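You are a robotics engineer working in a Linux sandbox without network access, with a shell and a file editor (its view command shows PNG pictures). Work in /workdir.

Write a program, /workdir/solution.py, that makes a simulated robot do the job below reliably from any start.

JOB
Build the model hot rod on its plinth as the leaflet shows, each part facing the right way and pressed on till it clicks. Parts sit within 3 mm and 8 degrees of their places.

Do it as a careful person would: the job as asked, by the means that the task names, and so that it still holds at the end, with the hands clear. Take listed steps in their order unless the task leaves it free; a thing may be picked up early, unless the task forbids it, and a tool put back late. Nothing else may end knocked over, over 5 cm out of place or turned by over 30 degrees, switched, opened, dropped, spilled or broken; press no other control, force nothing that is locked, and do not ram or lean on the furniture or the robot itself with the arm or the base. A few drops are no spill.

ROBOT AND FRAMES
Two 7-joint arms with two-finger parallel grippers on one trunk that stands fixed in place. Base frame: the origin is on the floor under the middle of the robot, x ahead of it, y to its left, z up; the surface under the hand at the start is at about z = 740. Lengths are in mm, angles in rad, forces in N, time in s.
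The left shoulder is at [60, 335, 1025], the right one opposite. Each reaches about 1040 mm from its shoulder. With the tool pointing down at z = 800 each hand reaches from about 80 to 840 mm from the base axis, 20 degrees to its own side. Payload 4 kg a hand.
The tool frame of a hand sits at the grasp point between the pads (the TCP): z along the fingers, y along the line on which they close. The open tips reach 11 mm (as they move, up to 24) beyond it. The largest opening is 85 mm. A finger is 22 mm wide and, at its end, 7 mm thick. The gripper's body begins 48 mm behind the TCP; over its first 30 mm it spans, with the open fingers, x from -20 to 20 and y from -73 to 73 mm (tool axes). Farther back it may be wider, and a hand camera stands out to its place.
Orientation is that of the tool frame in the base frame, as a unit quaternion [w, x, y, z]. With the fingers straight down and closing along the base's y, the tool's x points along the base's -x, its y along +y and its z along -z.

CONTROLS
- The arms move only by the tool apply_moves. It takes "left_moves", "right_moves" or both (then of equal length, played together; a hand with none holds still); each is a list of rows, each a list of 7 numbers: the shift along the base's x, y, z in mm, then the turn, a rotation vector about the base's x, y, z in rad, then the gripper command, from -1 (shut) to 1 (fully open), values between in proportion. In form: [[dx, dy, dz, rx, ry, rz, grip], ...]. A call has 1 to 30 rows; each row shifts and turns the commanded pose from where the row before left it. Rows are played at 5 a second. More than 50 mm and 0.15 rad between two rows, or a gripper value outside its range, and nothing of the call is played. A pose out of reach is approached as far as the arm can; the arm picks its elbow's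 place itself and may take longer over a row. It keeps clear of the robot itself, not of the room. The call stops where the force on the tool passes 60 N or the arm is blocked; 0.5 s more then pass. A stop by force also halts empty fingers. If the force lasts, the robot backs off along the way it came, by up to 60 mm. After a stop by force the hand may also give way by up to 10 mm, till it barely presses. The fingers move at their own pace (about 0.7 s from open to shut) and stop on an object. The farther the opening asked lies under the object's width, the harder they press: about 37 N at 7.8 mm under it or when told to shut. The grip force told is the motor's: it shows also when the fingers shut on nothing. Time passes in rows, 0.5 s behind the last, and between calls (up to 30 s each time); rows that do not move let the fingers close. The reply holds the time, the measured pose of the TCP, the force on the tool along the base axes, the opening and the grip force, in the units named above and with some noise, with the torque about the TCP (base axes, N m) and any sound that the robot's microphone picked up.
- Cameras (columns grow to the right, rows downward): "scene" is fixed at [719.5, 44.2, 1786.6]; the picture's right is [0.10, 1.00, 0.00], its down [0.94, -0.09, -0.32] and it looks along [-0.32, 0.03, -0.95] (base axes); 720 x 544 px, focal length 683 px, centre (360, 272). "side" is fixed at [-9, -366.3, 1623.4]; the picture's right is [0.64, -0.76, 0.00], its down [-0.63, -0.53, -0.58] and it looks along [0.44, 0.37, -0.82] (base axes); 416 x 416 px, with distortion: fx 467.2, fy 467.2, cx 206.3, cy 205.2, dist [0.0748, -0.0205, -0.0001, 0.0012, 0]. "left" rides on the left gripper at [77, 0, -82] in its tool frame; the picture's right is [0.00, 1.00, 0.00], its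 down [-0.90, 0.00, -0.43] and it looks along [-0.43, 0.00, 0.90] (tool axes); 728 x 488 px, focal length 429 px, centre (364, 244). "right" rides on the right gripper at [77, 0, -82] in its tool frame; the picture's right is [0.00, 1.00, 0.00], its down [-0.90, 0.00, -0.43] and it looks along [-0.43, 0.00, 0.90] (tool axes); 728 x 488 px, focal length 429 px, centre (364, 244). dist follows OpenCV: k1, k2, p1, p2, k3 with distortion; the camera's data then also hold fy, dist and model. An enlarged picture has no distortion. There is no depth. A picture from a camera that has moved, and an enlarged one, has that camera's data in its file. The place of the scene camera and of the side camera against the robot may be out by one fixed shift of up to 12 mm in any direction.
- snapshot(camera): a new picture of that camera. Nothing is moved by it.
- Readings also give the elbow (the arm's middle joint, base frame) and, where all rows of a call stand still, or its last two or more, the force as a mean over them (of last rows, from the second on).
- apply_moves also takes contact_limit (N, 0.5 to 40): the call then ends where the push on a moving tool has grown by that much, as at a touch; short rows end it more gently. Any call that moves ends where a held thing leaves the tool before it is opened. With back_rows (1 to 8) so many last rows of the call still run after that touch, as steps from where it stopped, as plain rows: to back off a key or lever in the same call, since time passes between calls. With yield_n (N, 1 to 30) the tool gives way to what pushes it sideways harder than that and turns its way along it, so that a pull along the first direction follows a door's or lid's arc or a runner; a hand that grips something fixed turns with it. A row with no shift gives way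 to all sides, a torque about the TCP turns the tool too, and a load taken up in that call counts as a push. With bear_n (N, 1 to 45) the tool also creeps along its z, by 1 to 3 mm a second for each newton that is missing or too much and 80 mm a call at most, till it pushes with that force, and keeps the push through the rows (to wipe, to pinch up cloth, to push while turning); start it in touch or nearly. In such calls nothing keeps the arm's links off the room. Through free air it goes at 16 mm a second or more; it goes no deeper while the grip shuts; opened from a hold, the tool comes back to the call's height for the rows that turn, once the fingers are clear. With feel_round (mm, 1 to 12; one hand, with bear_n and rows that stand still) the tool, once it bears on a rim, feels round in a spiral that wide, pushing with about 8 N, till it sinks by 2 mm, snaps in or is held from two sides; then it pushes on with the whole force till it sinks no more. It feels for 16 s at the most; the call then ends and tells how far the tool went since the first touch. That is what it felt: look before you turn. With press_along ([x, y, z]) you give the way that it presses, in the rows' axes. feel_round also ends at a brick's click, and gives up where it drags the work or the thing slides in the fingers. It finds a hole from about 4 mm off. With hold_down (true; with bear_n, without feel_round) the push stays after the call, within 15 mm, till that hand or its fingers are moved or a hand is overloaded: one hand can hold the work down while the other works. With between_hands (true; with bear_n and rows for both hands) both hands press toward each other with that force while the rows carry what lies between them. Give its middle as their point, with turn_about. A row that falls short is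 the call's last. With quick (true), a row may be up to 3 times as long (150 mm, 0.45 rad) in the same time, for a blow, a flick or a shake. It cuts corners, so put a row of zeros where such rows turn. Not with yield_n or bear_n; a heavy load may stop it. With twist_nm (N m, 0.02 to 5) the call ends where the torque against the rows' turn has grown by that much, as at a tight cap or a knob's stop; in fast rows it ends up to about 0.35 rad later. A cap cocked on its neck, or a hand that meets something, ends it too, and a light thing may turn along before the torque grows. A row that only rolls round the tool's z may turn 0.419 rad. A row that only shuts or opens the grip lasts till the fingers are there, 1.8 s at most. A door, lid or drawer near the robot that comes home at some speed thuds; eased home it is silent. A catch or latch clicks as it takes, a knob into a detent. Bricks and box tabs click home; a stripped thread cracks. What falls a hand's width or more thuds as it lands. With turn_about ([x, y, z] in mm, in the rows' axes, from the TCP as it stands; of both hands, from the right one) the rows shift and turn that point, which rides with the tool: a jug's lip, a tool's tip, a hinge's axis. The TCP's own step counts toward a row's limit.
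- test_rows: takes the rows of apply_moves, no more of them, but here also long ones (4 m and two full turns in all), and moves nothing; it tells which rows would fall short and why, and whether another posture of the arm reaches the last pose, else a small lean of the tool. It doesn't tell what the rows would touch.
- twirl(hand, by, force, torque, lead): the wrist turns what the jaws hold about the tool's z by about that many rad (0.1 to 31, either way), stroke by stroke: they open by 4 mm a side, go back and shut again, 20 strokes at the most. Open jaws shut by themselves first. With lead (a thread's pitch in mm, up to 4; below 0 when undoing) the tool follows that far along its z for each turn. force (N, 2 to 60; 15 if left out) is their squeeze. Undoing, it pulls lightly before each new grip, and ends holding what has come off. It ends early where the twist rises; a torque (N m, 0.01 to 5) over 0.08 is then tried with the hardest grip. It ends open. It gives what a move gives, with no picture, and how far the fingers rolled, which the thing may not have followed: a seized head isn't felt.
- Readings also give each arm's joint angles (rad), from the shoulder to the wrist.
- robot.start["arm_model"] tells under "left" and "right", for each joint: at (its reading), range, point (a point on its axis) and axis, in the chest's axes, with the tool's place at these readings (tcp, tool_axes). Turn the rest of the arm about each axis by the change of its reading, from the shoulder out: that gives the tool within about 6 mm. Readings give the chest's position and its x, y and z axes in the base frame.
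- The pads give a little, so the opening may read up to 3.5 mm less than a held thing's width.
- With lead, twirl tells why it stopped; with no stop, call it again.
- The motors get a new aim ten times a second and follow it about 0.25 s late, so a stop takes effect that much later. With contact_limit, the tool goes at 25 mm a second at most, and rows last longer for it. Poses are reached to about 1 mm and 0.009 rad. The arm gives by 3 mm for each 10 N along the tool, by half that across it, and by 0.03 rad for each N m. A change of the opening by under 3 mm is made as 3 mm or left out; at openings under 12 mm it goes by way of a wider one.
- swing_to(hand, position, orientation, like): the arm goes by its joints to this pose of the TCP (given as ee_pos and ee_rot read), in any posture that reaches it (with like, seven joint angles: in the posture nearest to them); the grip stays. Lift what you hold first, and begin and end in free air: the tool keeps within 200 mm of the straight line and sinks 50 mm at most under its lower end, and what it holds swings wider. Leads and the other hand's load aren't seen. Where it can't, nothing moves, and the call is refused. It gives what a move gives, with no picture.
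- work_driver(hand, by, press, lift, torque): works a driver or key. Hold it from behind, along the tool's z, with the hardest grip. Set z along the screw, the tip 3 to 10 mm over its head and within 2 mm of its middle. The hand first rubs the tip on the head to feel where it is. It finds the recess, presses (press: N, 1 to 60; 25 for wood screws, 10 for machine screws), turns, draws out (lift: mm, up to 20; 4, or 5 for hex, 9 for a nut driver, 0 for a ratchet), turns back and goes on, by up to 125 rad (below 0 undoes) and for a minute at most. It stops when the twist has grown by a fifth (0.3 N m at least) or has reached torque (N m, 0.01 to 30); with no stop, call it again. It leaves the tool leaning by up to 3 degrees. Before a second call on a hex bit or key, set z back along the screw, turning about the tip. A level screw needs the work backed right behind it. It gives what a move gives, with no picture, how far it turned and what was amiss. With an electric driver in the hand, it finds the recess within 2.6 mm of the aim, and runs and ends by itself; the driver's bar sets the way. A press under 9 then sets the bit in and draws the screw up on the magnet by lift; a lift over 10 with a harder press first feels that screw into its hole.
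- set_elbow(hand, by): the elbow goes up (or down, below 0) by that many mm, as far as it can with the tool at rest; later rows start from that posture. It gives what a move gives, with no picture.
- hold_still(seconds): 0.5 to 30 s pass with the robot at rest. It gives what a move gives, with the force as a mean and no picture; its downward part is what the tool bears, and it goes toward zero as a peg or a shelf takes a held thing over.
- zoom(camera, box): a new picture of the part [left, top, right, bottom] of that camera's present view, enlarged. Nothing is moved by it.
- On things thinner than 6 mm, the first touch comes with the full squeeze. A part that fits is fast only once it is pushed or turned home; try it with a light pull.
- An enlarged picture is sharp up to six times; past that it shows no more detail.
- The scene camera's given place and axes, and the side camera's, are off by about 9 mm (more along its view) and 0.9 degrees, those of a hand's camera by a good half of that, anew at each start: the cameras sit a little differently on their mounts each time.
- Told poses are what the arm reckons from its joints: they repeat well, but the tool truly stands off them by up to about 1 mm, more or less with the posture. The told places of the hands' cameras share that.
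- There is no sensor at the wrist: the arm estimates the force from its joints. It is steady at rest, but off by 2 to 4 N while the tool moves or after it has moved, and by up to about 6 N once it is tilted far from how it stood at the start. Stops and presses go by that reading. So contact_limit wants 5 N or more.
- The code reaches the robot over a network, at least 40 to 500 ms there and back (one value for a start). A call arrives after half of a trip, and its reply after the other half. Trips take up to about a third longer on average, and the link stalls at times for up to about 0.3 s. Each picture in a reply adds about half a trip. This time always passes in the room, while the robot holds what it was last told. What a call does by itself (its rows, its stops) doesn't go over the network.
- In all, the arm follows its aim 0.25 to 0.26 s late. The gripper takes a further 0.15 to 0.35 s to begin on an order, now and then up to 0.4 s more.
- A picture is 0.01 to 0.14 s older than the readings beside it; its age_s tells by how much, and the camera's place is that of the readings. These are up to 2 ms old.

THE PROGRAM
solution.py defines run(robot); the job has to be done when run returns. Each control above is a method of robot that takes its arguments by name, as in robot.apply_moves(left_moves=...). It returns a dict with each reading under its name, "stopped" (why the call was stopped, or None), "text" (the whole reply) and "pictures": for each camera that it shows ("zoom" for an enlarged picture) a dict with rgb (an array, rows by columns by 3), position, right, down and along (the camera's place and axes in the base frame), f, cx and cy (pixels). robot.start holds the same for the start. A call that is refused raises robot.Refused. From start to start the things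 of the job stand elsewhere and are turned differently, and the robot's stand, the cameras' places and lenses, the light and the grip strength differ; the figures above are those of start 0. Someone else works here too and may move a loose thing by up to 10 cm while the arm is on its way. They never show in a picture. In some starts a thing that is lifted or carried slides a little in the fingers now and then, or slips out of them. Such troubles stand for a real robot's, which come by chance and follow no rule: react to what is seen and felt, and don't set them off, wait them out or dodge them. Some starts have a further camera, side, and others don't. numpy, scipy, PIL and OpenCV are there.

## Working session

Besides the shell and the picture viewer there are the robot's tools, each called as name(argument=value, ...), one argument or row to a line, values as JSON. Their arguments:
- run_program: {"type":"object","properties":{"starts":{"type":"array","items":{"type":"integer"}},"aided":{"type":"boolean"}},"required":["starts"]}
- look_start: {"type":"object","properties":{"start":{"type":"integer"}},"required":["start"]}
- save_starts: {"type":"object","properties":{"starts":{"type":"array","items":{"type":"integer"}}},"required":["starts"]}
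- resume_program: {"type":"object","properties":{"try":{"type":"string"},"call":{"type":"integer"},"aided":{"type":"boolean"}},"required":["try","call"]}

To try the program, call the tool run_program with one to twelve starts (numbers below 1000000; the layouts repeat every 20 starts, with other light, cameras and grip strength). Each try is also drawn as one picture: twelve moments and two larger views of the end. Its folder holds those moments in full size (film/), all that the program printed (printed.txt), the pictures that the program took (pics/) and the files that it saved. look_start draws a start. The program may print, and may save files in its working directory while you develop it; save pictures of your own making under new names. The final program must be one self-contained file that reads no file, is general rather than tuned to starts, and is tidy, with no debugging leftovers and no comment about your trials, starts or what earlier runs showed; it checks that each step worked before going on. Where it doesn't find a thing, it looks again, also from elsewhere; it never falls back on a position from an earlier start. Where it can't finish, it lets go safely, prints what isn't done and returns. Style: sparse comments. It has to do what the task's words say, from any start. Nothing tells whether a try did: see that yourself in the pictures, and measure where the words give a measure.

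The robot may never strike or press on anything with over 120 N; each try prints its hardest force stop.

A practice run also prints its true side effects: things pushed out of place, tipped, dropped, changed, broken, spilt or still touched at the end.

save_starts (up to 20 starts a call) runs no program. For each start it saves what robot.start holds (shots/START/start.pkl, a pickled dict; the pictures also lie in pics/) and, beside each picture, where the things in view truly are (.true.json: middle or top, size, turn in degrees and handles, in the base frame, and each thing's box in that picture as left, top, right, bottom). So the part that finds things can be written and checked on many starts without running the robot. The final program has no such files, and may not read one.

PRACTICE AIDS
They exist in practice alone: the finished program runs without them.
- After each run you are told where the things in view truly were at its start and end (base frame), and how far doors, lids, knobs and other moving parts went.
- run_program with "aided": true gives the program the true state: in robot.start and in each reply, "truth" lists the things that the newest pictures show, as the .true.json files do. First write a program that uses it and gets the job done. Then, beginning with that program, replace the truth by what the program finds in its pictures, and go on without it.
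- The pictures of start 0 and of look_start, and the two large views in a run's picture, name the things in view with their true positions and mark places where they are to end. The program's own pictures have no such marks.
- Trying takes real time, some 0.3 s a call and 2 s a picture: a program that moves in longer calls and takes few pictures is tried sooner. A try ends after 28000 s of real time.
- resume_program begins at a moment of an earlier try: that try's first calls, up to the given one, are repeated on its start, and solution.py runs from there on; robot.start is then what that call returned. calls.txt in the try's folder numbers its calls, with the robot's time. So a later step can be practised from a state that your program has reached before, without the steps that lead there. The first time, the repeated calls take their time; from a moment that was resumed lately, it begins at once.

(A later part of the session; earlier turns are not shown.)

```bash
cd /workdir; cat src/h_kcell.py src/i_survey.py src/j_plan.py
```

```text
# ---------------------------------------------------------------- the work cell

CLUTTER = 75
CAR_ZONE = Solid([box(135, 62, (0, 118))])
STAND_ZONE = Shape([('any', np.vstack([box((-3, 400), 212, (0, 8)), box((153, 400), 212, (260, 270))]))], step=10)
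ANY_STAND = Solid([box((530, 1100), (-450, 550), (TABLE, TABLE + 275))])


class Part:
    """A loose part; its pose is None while it is not known."""

    def __init__(self, kind, T=None):
        self.kind, self.T, self.last_seen = kind, T, None
        self.sure = self.given_up = False
        self.routes, self.rests, self.presses = None, [], 0

    @property
    def centre(self):
        return apply(self.T, self.kind.shape.centre)


class Cell:
    """The robot, and what is known of the things on the table."""

    def __init__(self, robot):
        self.robot, self.reading = robot, robot.start
        self.clicks, self.sounds = 0, []
        self.hands = {name: Hand(self, name) for name in HANDS}
        self.plinth = self.stand = None
        self.mats, self.boards = {}, []
        self.parts = [Part(kind) for kind, _ in LEAFLET]
        self.built, self.car = [(CHASSIS, np.eye(4))], CHASSIS

    def call(self, control, **arguments):
        self.reading = getattr(self.robot, control)(**arguments)
        heard = re.findall('snap|pop', str(self.reading.get('heard')))
        self.clicks += heard.count('snap') - heard.count('pop')
        self.sounds += heard
        return self.reading

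    @property
    def has_clicked(self):
        """Whether the part in hand and all before it have clicked on."""
        return self.clicks >= len(self.built)

    def room(self, points, clutter=CLUTTER):
        """Distance from the space that the things on the table may take up."""
        zones = [(ANY_STAND, np.eye(4)) if self.stand is None else (STAND_ZONE, self.stand)]
        if len(self.built) > 5:
            zones.append((CAR_ZONE, self.plinth))
        flat = points.reshape(-1, 3)
        apart = [flat[:, 2] - TABLE - clutter] + [zone.distance(apply(inverse(T), flat)) for zone, T in zones]
        return np.min(apart, 0).reshape(points.shape[:-1])

    def loose(self, without=None):
        return [(part.kind.shape, part.T) for part in self.parts if part.T is not None and part is not without]

    def fixtures(self):
        return [(STAND_ZONE, self.stand)] + [(shape, self.plinth @ place) for shape, place in self.built]

    def things(self, without=None):
        return self.boards + self.fixtures() + self.loose(without)

    def standing_over(self, floors):
        """The stand, and what of the car is higher than these floors."""
        pieces = [piece for piece in self.car.pieces if TABLE + piece[:, 2].max() > max(floors) + 3]
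        return [(STAND_ZONE, self.stand)] + ([(Solid(pieces), self.plinth)] if pieces else [])

    def has_room(self, shape, T):
        """Whether the car leaves room for a shape at this pose."""
        return (self.car.distance(apply(inverse(self.plinth) @ T, shape.spots)) < -1.5).mean() < 0.08

    def reaches_into(self, middle, half):
        """Whether the car stands in this patch of the table."""
        return bool((abs(self.plinth[:2, 3] - middle) < np.add(half, 40)).all())

    def floor_at(self, point, margin=25):
        """The height of the floor at a point, counting the boards that reach well beyond it."""
        on_board = any((abs(apply(inverse(T), point)[:2]) < shape.high[:2] - margin).all() for shape, T in self.boards)
        return TABLE + BOARD * on_board

    def add_to_car(self, part, place):
        self.parts.remove(part)
        self.clicks, self.sounds = len(self.built), []
        self.built.append((part.kind.shape, place))
        self.car = Assembly(self.built)


# ---------------------------------------------------------------- getting to know the table

def slanted(tilt, bearing):
    """The direction that leans from straight down by tilt toward the bearing."""
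    return np.array([np.sin(tilt) * np.cos(bearing), np.sin(tilt) * np.sin(bearing), -np.cos(tilt)])


def overview(cell, by):
    views = []
    for hand in cell.hands.values():
        for x, y, direction in ((540, 60, (0.5, -0.2 * hand.side, -1)), (450, 310, (0.35, 0, -1))):
            if hand.go_view(np.array([x, 40 + y * hand.side, TABLE]) + by, direction, 480):
                views.append(hand.look())
    return views


def find_roughly(cell):
    """Looks for the plinth and the leaflet's stand behind it, from further places if need be."""
    views = [hand.look(settle=False) for hand in cell.hands.values()]
    for by in ((0, 0, 0), (-90, 0, 0), (60, 0, 30)):
        views += overview(cell, by)
        guesses = sweep(views, CHASSIS, (480, 40), (240, 330), np.arange(0, 360, 4), 4)
        support, plinth = best_of((rough_support(views, CHASSIS, T), T) for T in guesses)
        guesses = sweep(views, STAND, plinth[:2, 3] + (190, 0), (130, 200), np.arange(-24, 25, 3), 4)
        stand_support, stand = best_of((rough_support(views, STAND, T), T) for T in guesses)
        note('rough', support, stand_support)
        if support > 0.42 and stand_support > 0.3:
            break
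    if support < 0.38:
        raise Trouble('the plinth is not to be seen')
    cell.plinth, cell.stand = plinth, stand
    grid = table_grid(plinth[:2, 3], (120, 400), 10)
    for hand in cell.hands.values():
        hand.wood = np.median(np.vstack([on_grid(view, view.softened, grid, TABLE)[on_grid(view, view.free, grid, TABLE) > 0]
                                         for view in views if view.hand is hand]), axis=0)
    return views


def calibrate_cameras(cell, views):
    close, middle = [], apply(cell.plinth, (0, 0, 45))
    for hand in list(cell.hands.values())[::-1]:
        hand.other.park()
        for yaw, tilt, height in ((0, 0.15, 190), (1.4, 0, 105), (0, -0.2, 110), (-1.4, 0, 180)):
            axes = [turn(-tilt * Y) @ turn((yaw + a) * Z) @ DOWN for a in (0, 0.3, -0.3)]
            if hand.go_any([pose(middle - R @ (77 - 0.38 * (height + 82), 0, height), R) for R in axes]):
                close.append(hand.look(middle, 110, tiles=2))
    plinth = best_of((rough_support(close, CHASSIS, T), T) for T in (cell.plinth, cell.plinth @ HALF_ROLL))[1]
    cell.plinth = calibrate(close + [v for v in views if share_shown(v, CHASSIS, plinth) > 0.7], plinth)[0]
    for view in views:
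        view.T = view.told @ view.hand.correction
    cell.stand = best_fit(views, STAND, [cell.stand])[1]


def find_board(cell, views, shape, middle, half, degrees):
    views = [view.behind([(STAND, cell.stand), (CHASSIS, cell.plinth)] + cell.boards) for view in views]
    support, T = best_fit(views, shape, sweep(views, shape, middle, half, degrees, 3))
    note('board', support, T)
    return T if support > 0.2 else None


def look_over(hand, point, radius, distance, count=4):
    """Enlarged views of a patch of the table from several sides."""
    hand.other.park()
    views = []
    for tilt, bearing in ((0.5, 1.3), (0.5, 0), (0.5, -1.3), (0.1, np.pi), (0.45, 0.65), (0.45, -0.65), (0.2, 0)):
        if len(views) < count and hand.go_view(point, slanted(tilt, bearing * hand.side), distance):
            views.append(hand.look(point, radius, tiles=2 if radius > 100 else 1).behind(hand.load))
    if not views:
        raise NoWay(f'the {hand.name} camera cannot get over {point.round()}')
    return views


def take_stock(cell, views, middle, half, wanted):
    """Checks the parts that should lie in a patch of the table, and searches it for those wanted that are missing."""
    for part in cell.parts:
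        if part.T is not None and (abs(part.centre[:2] - middle) < half).all():
            shape, others = part.kind.shape, [view.behind(cell.fixtures() + cell.loose(part)) for view in views]
            if sum(share_shown(view, shape, part.T) for view in others) > 1.5:
                T = fit(others, shape, part.T)
                part.last_seen, part.T = part.centre, T if judge(others, shape, T)[1] > 0.22 else None
    held = [hand.held for hand in cell.hands.values()]
    for floors in [GROUND] + STOREYS * cell.reaches_into(middle, half):
        missing = [part for part in cell.parts if part.T is None and wanted(part) and part not in held
                   and (floors is GROUND or part.last_seen is not None)]
        for kind, T in search_patch(cell, views, [part.kind for part in missing], middle, half, floors):
            part = next(part for part in missing if part.kind is kind and part.T is None)
            part.T, part.sure = T, False
            note('found', kind.name, T)


def survey(cell):
    wide = find_roughly(cell)
    calibrate_cameras(cell, wide)
    for hand in cell.hands.values():
        likely, degrees = cell.plinth[:2, 3] + (20, 290 * hand.side), np.arange(-9, 10, 3)
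        mat = find_board(cell, wide, MAT, likely, (130, 150), degrees)
        middle = (likely if mat is None else mat[:2, 3]) + (-30, 0)
        views = look_over(hand, np.r_[middle, TABLE + 15], 230, 470)
        mat = cell.mats[hand.name] = find_board(cell, views + wide, MAT, middle + (30, 0), (90, 90), degrees)
        if mat is None:
            raise Trouble(f'the {hand.name} mat is not to be seen')
        cell.boards.append((MAT, mat))
        rack = find_board(cell, views + wide, RACK, mat[:2, 3] + (-175, 0), (60, 130), np.arange(-36, 37, 4))
        cell.boards += [] if rack is None else [(RACK, rack)]
        take_stock(cell, views, mat[:2, 3] + (-30, 0), (190, 180), lambda part: part.kind.side == hand.name)


def recognise(cell, views, part):
    """Takes the part's pose afresh from close pictures; tells whether it is there."""
    kind, lowest = part.kind, apply(part.T, part.kind.shape.corners)[:, 2].min()
    floors = GROUND if lowest < TABLE + BOARD + 4 else np.maximum(lowest + np.array([-9, 0, 6]), TABLE)
    views = [view.behind(cell.standing_over(floors) + cell.loose(part)) for view in views]
    spots = [part.centre[:2], *likely_spots(views, kind, part.centre[:2], (27, 27), floors, 1)]
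    found = sightings(cell, views, kind, spots, floors, [part.T]) or [(0, 0, part.T)]
    favour = 1.12 if part.sure else 1.03
    _, quality, T = max(found, key=lambda f: f[0] * (favour if kind.same(f[2], part.T, 8, 0.5) else 1))
    note('examine', kind.name, quality, gap(T, part.T, kind.shape.centre), [round(f[0]) for f in found[:5]], show=(views, kind.shape, T))
    part.last_seen, part.T = part.centre, T if quality > 0.3 else None
    return quality > 0.3


def look_closely(cell, hand, part):
    return recognise(cell, look_over(hand, part.centre, part.kind.shape.radius + 25, 250, count=2), part)


def search_for(cell, part):
    """Looks for a missing part where it was last, and then all over the table; tells whether it is found."""
    sides = sorted(cell.mats, key=lambda name: name != part.kind.side)
    mats = [cell.mats[name][:2, 3] + (-30, 0) for name in sides]
    patches = [] if part.last_seen is None else [(part.last_seen[:2], 130)]
    patches += [(mats[0], 200), (cell.plinth[:2, 3] + (-40, 0), 200), (mats[1], 200)]
    patches += sorted(((xy, 150) for xy in table_grid(cell.plinth[:2, 3] + (170, 0), (260, 650), 260).reshape(-1, 2)),
                      key=lambda patch: np.linalg.norm(patch[0] - patches[0][0]))
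    for middle, half in patches:
        hand = cell.hands['left' if middle[1] > cell.plinth[1, 3] else 'right']
        with suppress(NoWay):
            views = look_over(hand, np.r_[middle, TABLE + 15], half + 10, 170 + 1.5 * half)
            if cell.reaches_into(middle, half - 40) and not refit_car(cell, views):
                search_for_car(cell, hand)
            take_stock(cell, views, middle, (half, half), lambda other: other.last_seen is not None or other is part)
            if part.T is not None:
                look_closely(cell, hand, part)
        if part.T is not None:
            break
    part.given_up = part.T is None
    return not part.given_up


def level(T):
    return pose((*T[:2, 3], TABLE), frame(Z, T[:3, 1]))


def refit_car(cell, views):
    """Takes the car's pose afresh from these pictures; tells whether they bear it out."""
    found = []
    for reaches in ((2, 1, 0.6), (5, 2.5, 1.2, 0.6), (14, 7, 3, 1.2, 0.6)):
        stiffness = springs((reaches[0], reaches[0], 0.8), (0.004, 0.004, reaches[0] / 100))
        T = fit(views, cell.car, cell.plinth, reaches, stiffness, level(cell.plinth), starts=16)
        found.append((firm(*edge_support(views, cell.car, T)) - 0.03 * len(found), T))
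        if found[-1][0] > 0.5:
            break
    support, T = best_of(found)
    note('car', support, [f[0] for f in found], apply(inverse(cell.plinth), T[:3, 3]), np.degrees(turn_vector(T[:3, :3] @ cell.plinth[:3, :3].T)), show=(views, cell.car, T))
    if support > 0.27:
        cell.plinth = T
    return support > 0.27


def search_for_car(cell, hand):
    views = look_over(hand, cell.plinth[:3, 3] + 30 * Z, 230, 470, count=3)
    views = [view.behind([(STAND_ZONE, cell.stand)]) for view in views]
    guesses = sweep(views, cell.car, cell.plinth[:2, 3], (130, 130), np.arange(0, 360, 4), 4)
    support, T = best_fit(views, cell.car, [cell.plinth] + guesses + [T @ HALF_ROLL for T in guesses])
    if support < 0.25:
        raise Trouble('the car is not to be seen')
    cell.plinth = T


# ---------------------------------------------------------------- planning

def spun(kind, T):
    """The poses to try for a part: a wheel's spin is free, and its x axis is best upward."""
    if not kind.round:
        return [T]
    axle = T[:3, 2]
    T = pose(T[:3, 3], frame(axle, np.cross(axle, Z) if abs(axle[2]) < 0.999 else Y))
    return [T] if abs(axle[2]) < 0.5 else [T @ twin for twin in kind.twins[::4]]


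def strains(hand, grasps, T, costs, backs):
    """What the arm has against each grasp on a part at T, going by the best one of each orientation."""
    order = np.argsort(costs)[:np.isfinite(costs).sum()]
    families, first = np.unique(grasps.family[order], return_index=True)
    found = np.full(grasps.family.max() + 1, np.inf)
    if len(order):
        tools = T @ grasps.tools[order[first]]
        found[families] = 0.6 * hand.access(tools, backs(tools))[2]
    return found[grasps.family]


def along_tool(tools):
    return -40 * tools[..., :3, 2]


class Routes:
    """For one hand: the cost of putting a part on with each grasp, and of getting there by turning it over."""

    def __init__(self, cell, hand, part, place):
        grasps, M = part.kind.grasps, cell.plinth @ place
        self.mount = grasps.mount_costs(M)
        self.mount += strains(hand, grasps, M, self.mount + grasps.costs, lambda _: 25 * M[:3, 2])
        self.rooms = Rooms(grasps, M, cell.things(part), np.isfinite(self.mount))
        for costs in grasps.taking:
            while not self.rooms.settle((costs + self.direct).argmin()):
                pass
        rests = [rest for rest, _, _ in grasps.releases]
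        stale = np.array([6.0 * part.rests.count(rest) for rest in rests])
        self.to_go = np.full(len(grasps.rests), 99.0)
        for _ in range(5):
            self.onward = grasps.leaving + (self.to_go[rests] + stale)[:, None]
            totals = grasps.taking + np.minimum(self.direct, self.onward.min(0))
            self.to_go, self.next = totals.min(1).clip(0, 99), totals.argmin(1)

    @property
    def direct(self):
        return self.mount + room_cost(self.rooms.bounds)


def free_spots(cell, hand, part, count=7):
    """Places on and beside the hand's mat with most room for the part, and what speaks against each."""
    radius = part.kind.shape.radius
    on_mat = table_grid((0, 0), (MAT.high[:2] - radius) // 15 * 15, 15).reshape(-1, 2)
    beside = table_grid((0, hand.side * (MAT.high[1] + radius + 20)), (60, 0), 20).reshape(-1, 2)
    spots = apply(cell.mats[hand.name], [(*xy, BOARD) for xy in on_mat] + [(*xy, 0) for xy in beside])
    spots[:, 2] = [TABLE + BOARD] * len(on_mat) + [TABLE] * len(beside)
    others = np.vstack([apply(T, shape.edge_points[::3]) for shape, T in cell.fixtures() + cell.loose(part)])
    free = cKDTree(others[:, :2]).query(spots[:, :2])[0] - radius
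    costs = np.where(free > 8, 40 / np.clip(free, 8, 70), np.inf) + 0.3 * (spots[:, 2] == TABLE)
    found = []
    while len(found) < count and np.isfinite(costs.min()):
        found.append((spots[costs.argmin()], costs.min()))
        costs[np.linalg.norm(spots - found[-1][0], axis=1) < 35] = np.inf
    return found


def release_width(part, grip, width, rest, T):
    """The width that the fingers have to clear: the whole part's, if it is to tip over from T into its rest."""
    tips = gap(T, part.kind.grasps.rests[rest])[1] > 0.1
    return min(2 * abs(apply(inverse(grip), part.kind.shape.corners)[:, 1]).max(), 76) if tips else width


def find_spot(cell, hand, part, grip, width, rest, T):
    """Where to let the part go, turned as T, so that it can be taken up well again; and a posture over there."""
    grasps, things = part.kind.grasps, cell.things(part)
    following = part.routes.next[rest]
    again, again_width = grasps.rests[rest] @ grasps.tools[following], grasps.widths[following]
    options = [(pose(spot, turn(a * np.pi / 6 * Z)), cost) for spot, cost in free_spots(cell, hand, part) for a in range(12)]
    if not options:
        return None
    places, costs = (np.array(v) for v in zip(*options))
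    high, _, strain = hand.access(places @ T @ grip, 20 * Z)
    costs = costs + 0.6 * strain
    k = np.flatnonzero(np.isfinite(costs))
    if len(k):
        costs[k] += 0.6 * hand.access(places[k] @ again, along_tool(places[k] @ again))[2]
    best, least, widths = None, np.inf, {width, release_width(part, grip, width, rest, T)}
    for k in np.argsort(costs):
        if costs[k] + 2 * room_cost(ROOMY) >= least:
            break
        cost = costs[k] + room_cost(min(tightest(places[k] @ T @ grip, w, things)[0] for w in widths))
        cost += room_cost(tightest(places[k] @ again, again_width, things)[0])
        if cost < least:
            best, least = (places[k], high[k]), cost
    return best


def plan_pick(cell, hand, part, aside):
    """The best grasp: the tool's pose, the width, and the way to let go on the table (None: onto the car)."""
    grasps, routes, things, plans = part.kind.grasps, part.routes, cell.things(part), []
    for T in spun(part.kind, part.T):
        pick = grasps.costs + grasps.floor_costs(T, cell.floor_at(part.centre))
        pick += strains(hand, grasps, T, pick, along_tool)
        rooms = Rooms(grasps, T, things, np.isfinite(pick))
        onward, spot_searches = routes.onward + 3, 0
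        elsewhere = onward.min(0)
        while spot_searches < 8:
            direct = routes.direct + (np.inf if aside else 0)
            total = pick + room_cost(rooms.bounds) + np.minimum(direct, elsewhere)
            k = total.argmin()
            if not np.isfinite(total[k]):
                break
            if not rooms.settle(k) or (direct[k] <= elsewhere[k] and not routes.rooms.settle(k)):
                continue
            tool, width = T @ grasps.tools[k], grasps.widths[k]
            if not np.isfinite(hand.access(tool[None], along_tool(tool))[2][0]):
                pick[grasps.family == grasps.family[k]] = np.inf
                continue
            release = None if direct[k] <= elsewhere[k] else onward[:, k].argmin()
            if release is None or find_spot(cell, hand, part, grasps.tools[k], width, *grasps.releases[release][:2]):
                plans.append((total[k], T, tool, width, release))
                break
            onward[release, grasps.family == grasps.family[k]] = np.inf
            elsewhere, spot_searches = onward.min(0), spot_searches + 1
    if not plans:
        raise Hemmed(f'no way to take the {part.kind.name}')
    cost, part.T, *plan = min(plans, key=lambda found: found[0])
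    note('plan', part.kind.name, hand.name, cost, 'up', part.T[2, :3], 'tilt', np.degrees(tilt_of(plan[0])), 'w', plan[1],
         'room', tightest(plan[0], plan[1], things)[0], None if plan[2] is None else grasps.releases[plan[2]][1][2, :3])
    return plan


def fingertip_poses(cell, point, leans):
    """Poses in which the shut fingers touch a point of the car from above, each with its lean."""
    for lean, bearing, roll in [(0, 0, roll) for roll in range(4)] + list(itertools.product(leans, range(8), range(4))):
        R = cell.plinth[:3, :3] @ turn(turn(bearing * np.pi / 4 * Z) @ X * lean) @ turn(roll * np.pi / 2 * Z) @ DOWN
        tips = box(11, 7.5, (tip_reach(0),) * 2) @ R.T
        yield pose(point - tips[tips[:, 2] < tips[:, 2].min() + 0.5].mean(0), R), lean


def plan_press(hand, options, way, things, frail=(), other_q=None):
    """The best of these (cost, tool pose) pairs for the shut hand: the pose, and the postures from free air to it."""
    options = sorted(options, key=lambda option: option[0])
    for first in range(0, len(options), 80):
        costs, tools = (np.array(v) for v in zip(*options[first:first + 80]))
        high, low, strain = hand.access(tools, -20 * way, other_q)
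        for k in np.argsort(costs + 0.4 * strain)[:np.isfinite(strain).sum()]:
            if tightest(shifted(tools[k], -3 * way), 0, things)[0] > 1 and tightest(tools[k], 0, frail)[0] > 7:
                note('press plan', costs[k], strain[k], np.degrees(tilt_of(tools[k])))
                return tools[k], np.linspace(high[k], low[k], 3)
    raise NoWay(f'no way for the {hand.name} hand to press on the car')


def plan_hold_down(cell, worker, tool, postures):
    """How the other hand can press the chassis down beside the axle, clear of the worker in these postures."""
    centres, radii = worker.spheres(postures)
    work, local, options = apply(inverse(cell.plinth), tool[:3, 3]), hand_spheres(0), []
    for x, y, z in HOLD_DOWN_SPOTS:
        for T, lean in fingertip_poses(cell, apply(cell.plinth, (x, -np.sign(work[1]) * y, z)), (0.3, 0.55, 0.8)):
            apart = np.linalg.norm(apply(T, local[:, :3])[:, None, None] - centres, axis=3) - radii - local[:, 3, None, None]
            if apart.min() > 10:
                options.append((((x - work[0]) / 30) ** 2 + 3 * lean ** 2 + 10 / min(apart.min(), 30), T))
    return plan_press(worker.other, options, -Z, cell.things(), cell.fixtures()[2:], postures)
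```

```bash
cd /workdir; cat src/k_work.py src/l_mount.py src/m_run.py
```

```text
# ---------------------------------------------------------------- handling the parts

def examine(cell, hand, part):
    """Looks at the part from two places over the coming grasp."""
    hover, views = hand.T, []
    for side in (1, -1):
        hand.move(hand.above([hover @ pose((-15, 40 * side, 0))])[0])
        views.append(hand.look(part.centre, part.kind.shape.radius + 14))
    if not recognise(cell, views, part):
        raise Trouble(f'the {part.kind.name} is not where it was')


def take(cell, hand, part, place, aside):
    """Picks the part up; gives the way to let it go on the table, or None if it can go onto the car."""
    hand.other.park()
    part.routes, looked = Routes(cell, hand, part, place), None
    for _ in range(4):
        tool, width, release = plan_pick(cell, hand, part, aside)
        if looked is not None and np.less(gap(looked, tool), (25, 0.3)).all():
            break
        hand.travel(hand.access(tool[None], along_tool(tool))[0][0])
        hand.command = 85
        examine(cell, hand, part)
        looked = tool
    else:
        raise Trouble(f'the pictures of the {part.kind.name} disagree')
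    near = shifted(tool, 0.7 * along_tool(tool))
    hand.command = min(max(width + SPARE, 15), 85)
    hand.glide(hand.above([shifted(tool, along_tool(tool))])[0])
    hand.glide(near, touch=10)
    hand.move(near)
    hand.glide(tool, touch=8)
    hold = inverse(hand.T) @ part.T
    hand.set_opening(0)
    note('grip', hand.opening, width, cell.reading[hand.name + '_grip_force'], hand.force)
    part.sure = False
    if not max(width - 5.5, 1.5) < hand.opening < width + 3:
        hand.set_opening(min(max(width, hand.opening) + SPARE, 85))
        raise Trouble(f'the {part.kind.name} is not in the grip')
    part.last_seen, part.T = part.centre, None
    hand.held, hand.hold, hand.width, part.presses = part, hold, width, 0
    hand.glide(shifted(hand.T, 25 * Z))
    hand.glide(hand.above([hand.T])[0])
    return release


def check_hold(cell, hand):
    """Finds how the part sits in the fingers now, and gives the view that shows it."""
    kind, T = hand.held.kind, hand.T @ hand.hold
    if hand.is_empty:
        raise Trouble(f'the {kind.name} has slipped out')
    view = hand.look(apply(T, kind.shape.centre), kind.shape.radius + 10)
    views = [view.behind([(cell.car, cell.plinth)])]
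    ray = np.r_[unit(apply(T, kind.shape.centre) - view.eye), 0, 0, 0]
    found = [T] + [fit(views, kind.shape, T, (5, 2, 1, 0.6), springs(2.5, angle) + 30 * np.outer(ray, ray), starts=60)
                   for angle in (0.04, 0.2)]
    found.append(fit(views, kind.shape, T, (10, 5, 2, 1, 0.6), springs((12, 4, 12), 0.5, hand.T[:3, :3]), starts=90))
    qualities = np.array([judge(views, kind.shape, guess)[1] for guess in found])
    best = (qualities - (0, 0.03, 0.07, 0.13)).argmax()
    note('hold', qualities, best, (found[best][:3, 3] - T[:3, 3]) @ hand.T[:3, :3],
         np.degrees(turn_vector(found[best][:3, :3] @ T[:3, :3].T)) @ hand.T[:3, :3], show=(views, kind.shape, found[best]))
    if qualities[best] < 0.33:
        raise Unclear(f'the {kind.name} is not to be made out in the grip')
    hand.hold = inverse(hand.T) @ found[best]
    return view


def let_go(hand, T, width=0.0):
    """Opens the fingers, clear of a thing of that width, and leaves the part at T."""
    part = hand.held
    hand.set_opening(max(hand.opening, hand.width, width) + SPARE - 1)
    hand.held, part.T, part.last_seen = None, T, apply(T, part.kind.shape.centre)
    hand.withdraw()


def choose_spot(cell, hand, release):
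    """A spot for the held part, to lie in the way given if its hold allows that, or at last just as it hangs."""
    part, grasps, grip = hand.held, hand.held.kind.grasps, inverse(hand.hold)
    costs = np.array([floor_cost((T @ grip)[None], hand.width - 1, -0.8)[0] + cost + part.routes.to_go[rest] - 8 * (k == release)
                      for k, (rest, T, cost) in enumerate(grasps.releases)])
    hanging = resting(part.kind.shape, DOWN @ hand.hold[:3, :3])
    hanging[2, 3] += max(tip_reach(hand.width) + 2 - (hanging @ grip)[2, 3], 0)
    ways = [grasps.releases[k][:2] for k in np.argsort(costs)[:np.isfinite(costs).sum()]]
    for rest, T in ways + [(np.argmax([T[2, :3] @ hanging[2, :3] for T in grasps.rests]), hanging)]:
        if spot := find_spot(cell, hand, part, grip, hand.width, rest, T):
            return rest, T, *spot
    raise NoWay(f'no place for the {part.kind.name}')


def put_down(cell, hand, release=None):
    part = hand.held
    for _ in range(3):
        rest, T, spot, posture = choose_spot(cell, hand, release)
        planned = spot @ T @ inverse(hand.hold)
        hand.travel(posture)
        part.sure = False
        with suppress(Unclear):
            check_hold(cell, hand)
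            part.sure = True
        tool = spot @ T @ inverse(hand.hold)
        if np.less(gap(tool, planned), (2, 0.06)).all():
            break
    hand.move(shifted(tool, (6 if part.sure else 30) * Z), contact_limit=10)
    part.sure &= hand.feed(shifted(tool, -2 * Z), -Z, hand.force, 3) < 6
    let_go(hand, spot @ part.kind.grasps.rests[rest], release_width(part, inverse(hand.hold), hand.width, rest, T))
    part.rests.append(rest)


def drag_free(cell, hand, part):
    """Draws a part that is hemmed in toward more room, under the shut fingers' tips."""
    spots, others = apply(part.T, part.kind.shape.spots), cell.things(part)
    walls = [(shape, inverse(T)) for shape, T in others if T[2, 3] + shape.radius > spots[:, 2].min()
             and (shape not in (MAT, RACK) or spots[:, 2].min() < TABLE + BOARD / 2)]
    home = cell.mats[hand.name][:3, 3]

    def room(way):
        swept = np.vstack([spots[::5] + share * way + 3 * Z for share in (0.3, 0.65, 1)])
        apart = np.min([shape.distance(apply(back, swept)) for shape, back in walls], 0)
        return np.where(apart < 0, 10 * apart, np.minimum(apart, 30)).mean() - 0.03 * np.linalg.norm(part.centre + way - home)

    way = max((turn(a * Z) @ X * 30 for a in np.arange(16) * np.pi / 8), key=room)
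    top = spots[(spots[:, 2] - 0.7 * np.linalg.norm((spots - part.centre)[:, :2], axis=1)).argmax()]
    options = [(8 * lean ** 2, T) for T, lean in fingertip_poses(cell, top, (0.25, 0.5))]
    hand.other.park()
    tool, postures = plan_press(hand, options, -Z, others)
    note('drag', part.kind.name, way)
    hand.set_opening(0)
    hand.travel(postures[0])
    hand.move(shifted(tool, 15 * Z), contact_limit=10)
    hand.feed(shifted(tool, -4 * Z), -Z, hand.force, 5)
    hand.shift(way, step=3.0, contact_limit=15)
    part.T, part.sure = shifted(part.T, 0.8 * (hand.T[:3, 3] - tool[:3, 3]) * (1, 1, 0)), False
    hand.withdraw()
    look_closely(cell, hand, part)


# ---------------------------------------------------------------- putting the parts on

ENTRY = 9.0
AIMS = 1.4 * np.array([(0, 0), (1, 0), (-1, 0), (0, 1), (0, -1), (0, 0), (1, 1), (-1, -1), (1, -1), (-1, 1)])


def seat_pose(cell, hand, place, out=0.0):
    """The tool's pose at which the held part stands so far out from its place."""
    return cell.plinth @ place @ pose(out * Z) @ inverse(hand.hold)


def sight(cell, hand):
    """Takes the hold and the car's pose afresh from where the hand is; tells whether the car is there."""
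    return refit_car(cell, [view.behind(hand.load) for view in (check_hold(cell, hand), hand.look(settle=False))])


def bring_over(cell, hand, place):
    """Carries the held part over its place; gives the postures that the arm will need from there."""
    kind = hand.held.kind
    hand.other.park()
    for _ in range(4):
        seat = seat_pose(cell, hand, place)
        high, low, strain = hand.access(seat[None], (kind.depth + ENTRY) * (cell.plinth @ place)[:3, 2])
        if not np.isfinite(strain[0]):
            raise NoWay(f'the place of the {kind.name} is out of reach')
        hand.travel(high[0])
        if not sight(cell, hand):
            search_for_car(cell, hand)
        elif np.less(gap(seat, seat_pose(cell, hand, place)), (5, 0.1)).all():
            return np.linspace(high[0], low[0], 3)
    raise Trouble('the car does not stay in its place')


def is_on_peg(cell, hand, place):
    """Whether the held part is seen to be well down its peg or axle."""
    try:
        seen = sight(cell, hand)
    except Unclear:
        return False
    off = inverse(cell.plinth @ place) @ hand.T @ hand.hold
    note('on peg?', off[:3, 3], np.degrees(np.arccos(off[2, 2])))
    return seen and np.hypot(*off[:2, 3]) < 2.2 and off[2, 3] < 4 and off[2, 2] > np.cos(0.17)


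def wiggle(hand, seat, way, depth):
    """Goes over the end of the peg in small circles, so that the socket finds it."""
    t, u = np.linspace(0, 1, 31)[1:, None], across(way)
    circles = np.cos(6 * np.pi * t) * u + np.sin(6 * np.pi * t) * np.cross(way, u)
    path = seat[:3, 3] - (depth + 1.3 - 4.2 * t) * way + np.minimum(1.8, 22 * np.minimum(t, 1 - t)) * circles
    hand.play([hand.rows(step)[0] for step in np.diff(np.vstack([hand.T[:3, 3], path]), axis=0)])


def engage(cell, hand, place, aim):
    """Slides the held part onto its peg or axle and presses it as far as the grip allows; tells whether it is on."""
    kind = hand.held.kind
    seat, way = seat_pose(cell, hand, place), -(cell.plinth @ place)[:3, 2]
    if tightest(seat, hand.width, cell.things())[0] < 0.3:
        raise Trouble(f'the fingers have no room to put the {kind.name} on')
    seat = shifted(seat, frame(way, seat[:3, 1])[:, :2] @ aim)
    for out in (5, 2):
        hand.move(shifted(seat, -(kind.depth + out) * way))
    note('off', aim, hand.T[:3, 3] - seat[:3, 3] + (kind.depth + 2) * way, hand.force, 'tilt', np.degrees(tilt_of(seat)))
    unloaded, clicks = hand.force, cell.clicks
    wiggle(hand, seat, way, kind.depth)
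    if hand.feed(seat, way, unloaded, 9) > max(kind.depth - 4, 2.9) and cell.clicks <= clicks:
        note('MISSED', kind.name)
        return False
    press(cell, hand, way, unloaded, 30)
    return cell.clicks > clicks or is_on_peg(cell, hand, place)


def press(cell, hand, way, unloaded, most):
    """Pushes harder step by step till there is a click or the push grows no more, then eases off."""
    pushes, wanted = [], min(cell.clicks + 1, len(cell.built))
    while len(pushes) < 14 and cell.clicks < wanted:
        hand.shift(2.2 * way, step=0.75)
        pushes.append((unloaded - hand.force) @ way)
        if pushes[-1] > most or (len(pushes) > 3 and pushes[-1] - pushes[-3] < 1.5):
            break
    note('press', np.array(pushes), hand.force, hand.opening)
    hand.shift(-max((unloaded - hand.force) @ way - 4, 0) / STIFFNESS * way, step=2.0)


def touch(hand, tool, way, slack=5.0):
    """Sets the shut fingers lightly against the car; gives the force that the hand read before."""
    hand.glide(shifted(tool, -(slack + 7) * way), touch=10)
    hand.move(shifted(tool, -(slack + 3) * way))
    unloaded = hand.force
    if hand.feed(tool, way, unloaded, 5) > 6:
        raise Trouble(f'something is in the way of the {hand.name} hand')
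    return unloaded


def hold_down(cell, worker, tool, postures):
    helper = worker.other
    tool, postures = plan_hold_down(cell, worker, tool, postures)
    helper.set_opening(0)
    helper.travel(postures[0])
    touch(helper, tool, -Z)
    helper.play(helper.rows(np.zeros(3), count=8), bear_n=38, press_along=[0, 0, -1], hold_down=True)
    if helper.force[2] < 20:
        raise Trouble('the chassis is not held down')


def nearer_first(cell, y):
    return sorted(cell.hands.values(), key=lambda hand: -hand.side * y)


def hands_for(cell, part, place):
    """Both hands, first the one on the side where the part lies; for a wheel, on the side where it goes on."""
    if part.kind.round:
        return nearer_first(cell, (cell.plinth @ place)[1, 2])
    return nearer_first(cell, part.centre[1] - cell.plinth[1, 3] / 2)


def press_home(cell, hand, kind, place):
    """Presses a part that sits on its peg with the shut fingers: their tips, or for a wheel their sides."""
    crown, way = apply(cell.plinth @ place, kind.crown), -(cell.plinth @ place)[:3, 2]
    if kind.round:
        beside = crown - 11 * way + (tip_reach(0) - 7) * Z
        options = [(2 * side, pose(beside, frame(-Z, side * np.cross(way, Z)))) for side in (1, -1)]
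    else:
        options = [(8 * lean ** 2, T) for T, lean in fingertip_poses(cell, crown, (0.2, 0.4))]
    hand.other.park()
    tool, postures = plan_press(hand, options, way, cell.things())
    hand.set_opening(0)
    hand.travel(postures[0])
    if kind.round:
        hold_down(cell, hand, tool, postures)
    press(cell, hand, way, touch(hand, tool, way, kind.depth), 36)
    hand.withdraw()
    hand.other.withdraw()


def mount(cell, hand, place):
    kind = hand.held.kind
    postures, entry = bring_over(cell, hand, place), kind.depth + ENTRY
    if kind.round:
        hold_down(cell, hand, seat_pose(cell, hand, place), postures)
    hand.glide(hand.above([seat_pose(cell, hand, place, entry)])[0])
    hand.glide(seat_pose(cell, hand, place, entry), touch=10)
    hold = hand.hold
    for aim in AIMS:
        if not sight(cell, hand):
            raise Trouble('the car is not to be made out')
        if not kind.same(hand.hold, hold, 8, 0.22):
            raise Trouble(f'the {kind.name} has turned in the grip')
        if engage(cell, hand, place, aim):
            let_go(hand, cell.plinth @ place)
            hand.other.withdraw()
            return
        out = (inverse(cell.plinth @ place) @ hand.T @ hand.hold)[2, 3]
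        hand.shift(max(entry + 2 - out, 8) * (cell.plinth @ place)[:3, 2], step=4.0)
    raise Trouble(f'the {kind.name} does not go onto its peg')


def sits(cell, hand, part, place):
    """Whether this hand's camera shows the part in its place, or all but pressed into it."""
    kind = part.kind
    if not refit_car(cell, [hand.look().behind([(kind.shape, part.T)])]):
        search_for_car(cell, hand)
    part.T = cell.plinth @ place
    views = [hand.look(part.centre, kind.shape.radius + 15).behind(cell.fixtures())]
    T = fit(views, kind.shape, part.T, (3, 1.5, 0.8), springs(2, 0.1))
    note('sits', kind.name, cell.has_clicked, judge(views, kind.shape, T)[1], inverse(part.T) @ T, show=(views, kind.shape, T))
    return judge(views, kind.shape, T)[1] > 0.3 and kind.same(T, part.T, 2.5, 0.09)


def rides_peg(cell, part, place):
    """Whether a loose part has its socket over the peg or axle of this place."""
    out = (inverse(cell.plinth @ place) @ part.T)[2, 3]
    return out < part.kind.depth - 1 and part.kind.same(part.T, cell.plinth @ place @ pose(out * Z), 4, 0.2)


def secure(cell, hand, part, place):
    """Sees to it that the part has clicked on, and that none has popped out again."""
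    kind = part.kind
    earlier = sorted(LEAFLET[:len(cell.built) - 1], key=lambda step: gap(step[1], place)[0]) * ('pop' in cell.sounds)
    own, in_place = [(kind, place)] * 2, sits(cell, hand, part, place)
    for suspect in earlier + own if cell.sounds[-1:] == ['snap'] else own + earlier:
        if cell.has_clicked:
            break
        if not (in_place or (look_closely(cell, hand, part) and rides_peg(cell, part, place))):
            raise Trouble(f'the {kind.name} is not on its peg')
        part.presses += 1
        for hand in hands_for(cell, Part(suspect[0], cell.plinth @ suspect[1]), suspect[1]):
            with suppress(NoWay):
                press_home(cell, hand, *suspect)
                in_place = sits(cell, hand, part, place)
                break
    note('MOUNTED', kind.name, cell.has_clicked, in_place, cell.plinth[:2, 3])
    if not (cell.has_clicked or (in_place and part.presses > 3)):
        raise Trouble(f'the {kind.name} has not clicked on')
    cell.add_to_car(part, place)


# ---------------------------------------------------------------- the job

def take_any(cell, parts, aside=False):
    """Takes one of these parts with either hand; gives the hand and the way to let go, or None."""
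    for rank, part in itertools.product((0, 1), parts):
        place = next(place for kind, place in LEAFLET[len(cell.built) - 1:] if kind is part.kind)
        hand = hands_for(cell, part, place)[rank]
        try:
            return hand, take(cell, hand, part, place, aside)
        except NoWay as trouble:
            note('noway', trouble)
    return None


def make_room(cell, part):
    """Puts a close neighbour of the part aside, or else draws the part itself into the open."""
    near = cKDTree(apply(part.T, part.kind.shape.spots))
    gaps = {other: near.query(apply(other.T, other.kind.shape.spots))[0].min()
            for other in cell.parts if other.T is not None and other is not part}
    if taken := take_any(cell, sorted((other for other in gaps if gaps[other] < 18), key=gaps.get), aside=True):
        return put_down(cell, *taken)
    for hand in nearer_first(cell, part.centre[1] - cell.plinth[1, 3] / 2):
        with suppress(NoWay):
            return drag_free(cell, hand, part)
    raise Hemmed(f'no way to take the {part.kind.name}')


def advance(cell, kind, place):
    """Brings a part of this kind one move nearer to its place; tells whether it is on."""
    for part in cell.parts:
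        if part.T is None and not part.given_up:
            search_for(cell, part)
    parts = [part for part in cell.parts if part.kind is kind]
    if all(part.T is None for part in parts) and not search_for(cell, parts[0]):
        raise Lost(f'the {kind.name} is nowhere to be seen')
    parts = [part for part in parts if part.T is not None]
    for part in parts:
        if rides_peg(cell, part, place) and (part.presses < 4 or kind.round):
            hand = hands_for(cell, part, place)[0]
            look_over(hand, part.centre, 60, 220, count=1)
            secure(cell, hand, part, place)
            return True
    taken = take_any(cell, parts)
    if not taken:
        make_room(cell, parts[0])
        return False
    hand, release = taken
    if release is not None:
        put_down(cell, hand, release)
        return False
    part = hand.held
    mount(cell, hand, place)
    secure(cell, hand, part, place)
    return True


def recover(cell):
    """Brings both hands back into free air, and puts down what they still hold."""
    cell.call('hold_still', seconds=1.0)
    for hand in sorted(cell.hands.values(), key=lambda hand: not hand.held):
        if hand.held and hand.is_empty:
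            hand.held.last_seen, hand.held = hand.T[:3, 3], None
        hand.withdraw()
    for hand in cell.hands.values():
        if hand.held:
            hand.other.park()
            put_down(cell, hand)


def build(cell, kind, place):
    upset = False
    for _ in range(24):
        try:
            if upset:
                recover(cell)
                upset = False
            if advance(cell, kind, place):
                return
        except Lost:
            raise
        except (Trouble, cell.robot.Refused) as trouble:
            note('TROUBLE', trouble)
            upset = True
    raise Trouble(f'the {kind.name} could not be put on')


def leave(cell):
    """Lets go of what is still held, and takes both hands out of the way."""
    with suppress(Trouble, cell.robot.Refused):
        recover(cell)
    for hand in cell.hands.values():
        with suppress(Trouble, cell.robot.Refused):
            if hand.held:
                hand.shift((TABLE - hand.T[2, 3]) * Z, step=5.0, contact_limit=6)
                let_go(hand, hand.T @ hand.hold)
            hand.park()


def run(robot):
    cell = Cell(robot)
    try:
        survey(cell)
        for kind, place in LEAFLET:
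            build(cell, kind, place)
        print('The hot rod is built.')
    except (Trouble, robot.Refused) as trouble:
        print(f'Not done, because {trouble}. Still to go on:', ', '.join(part.kind.name for part in cell.parts))
    leave(cell)
```

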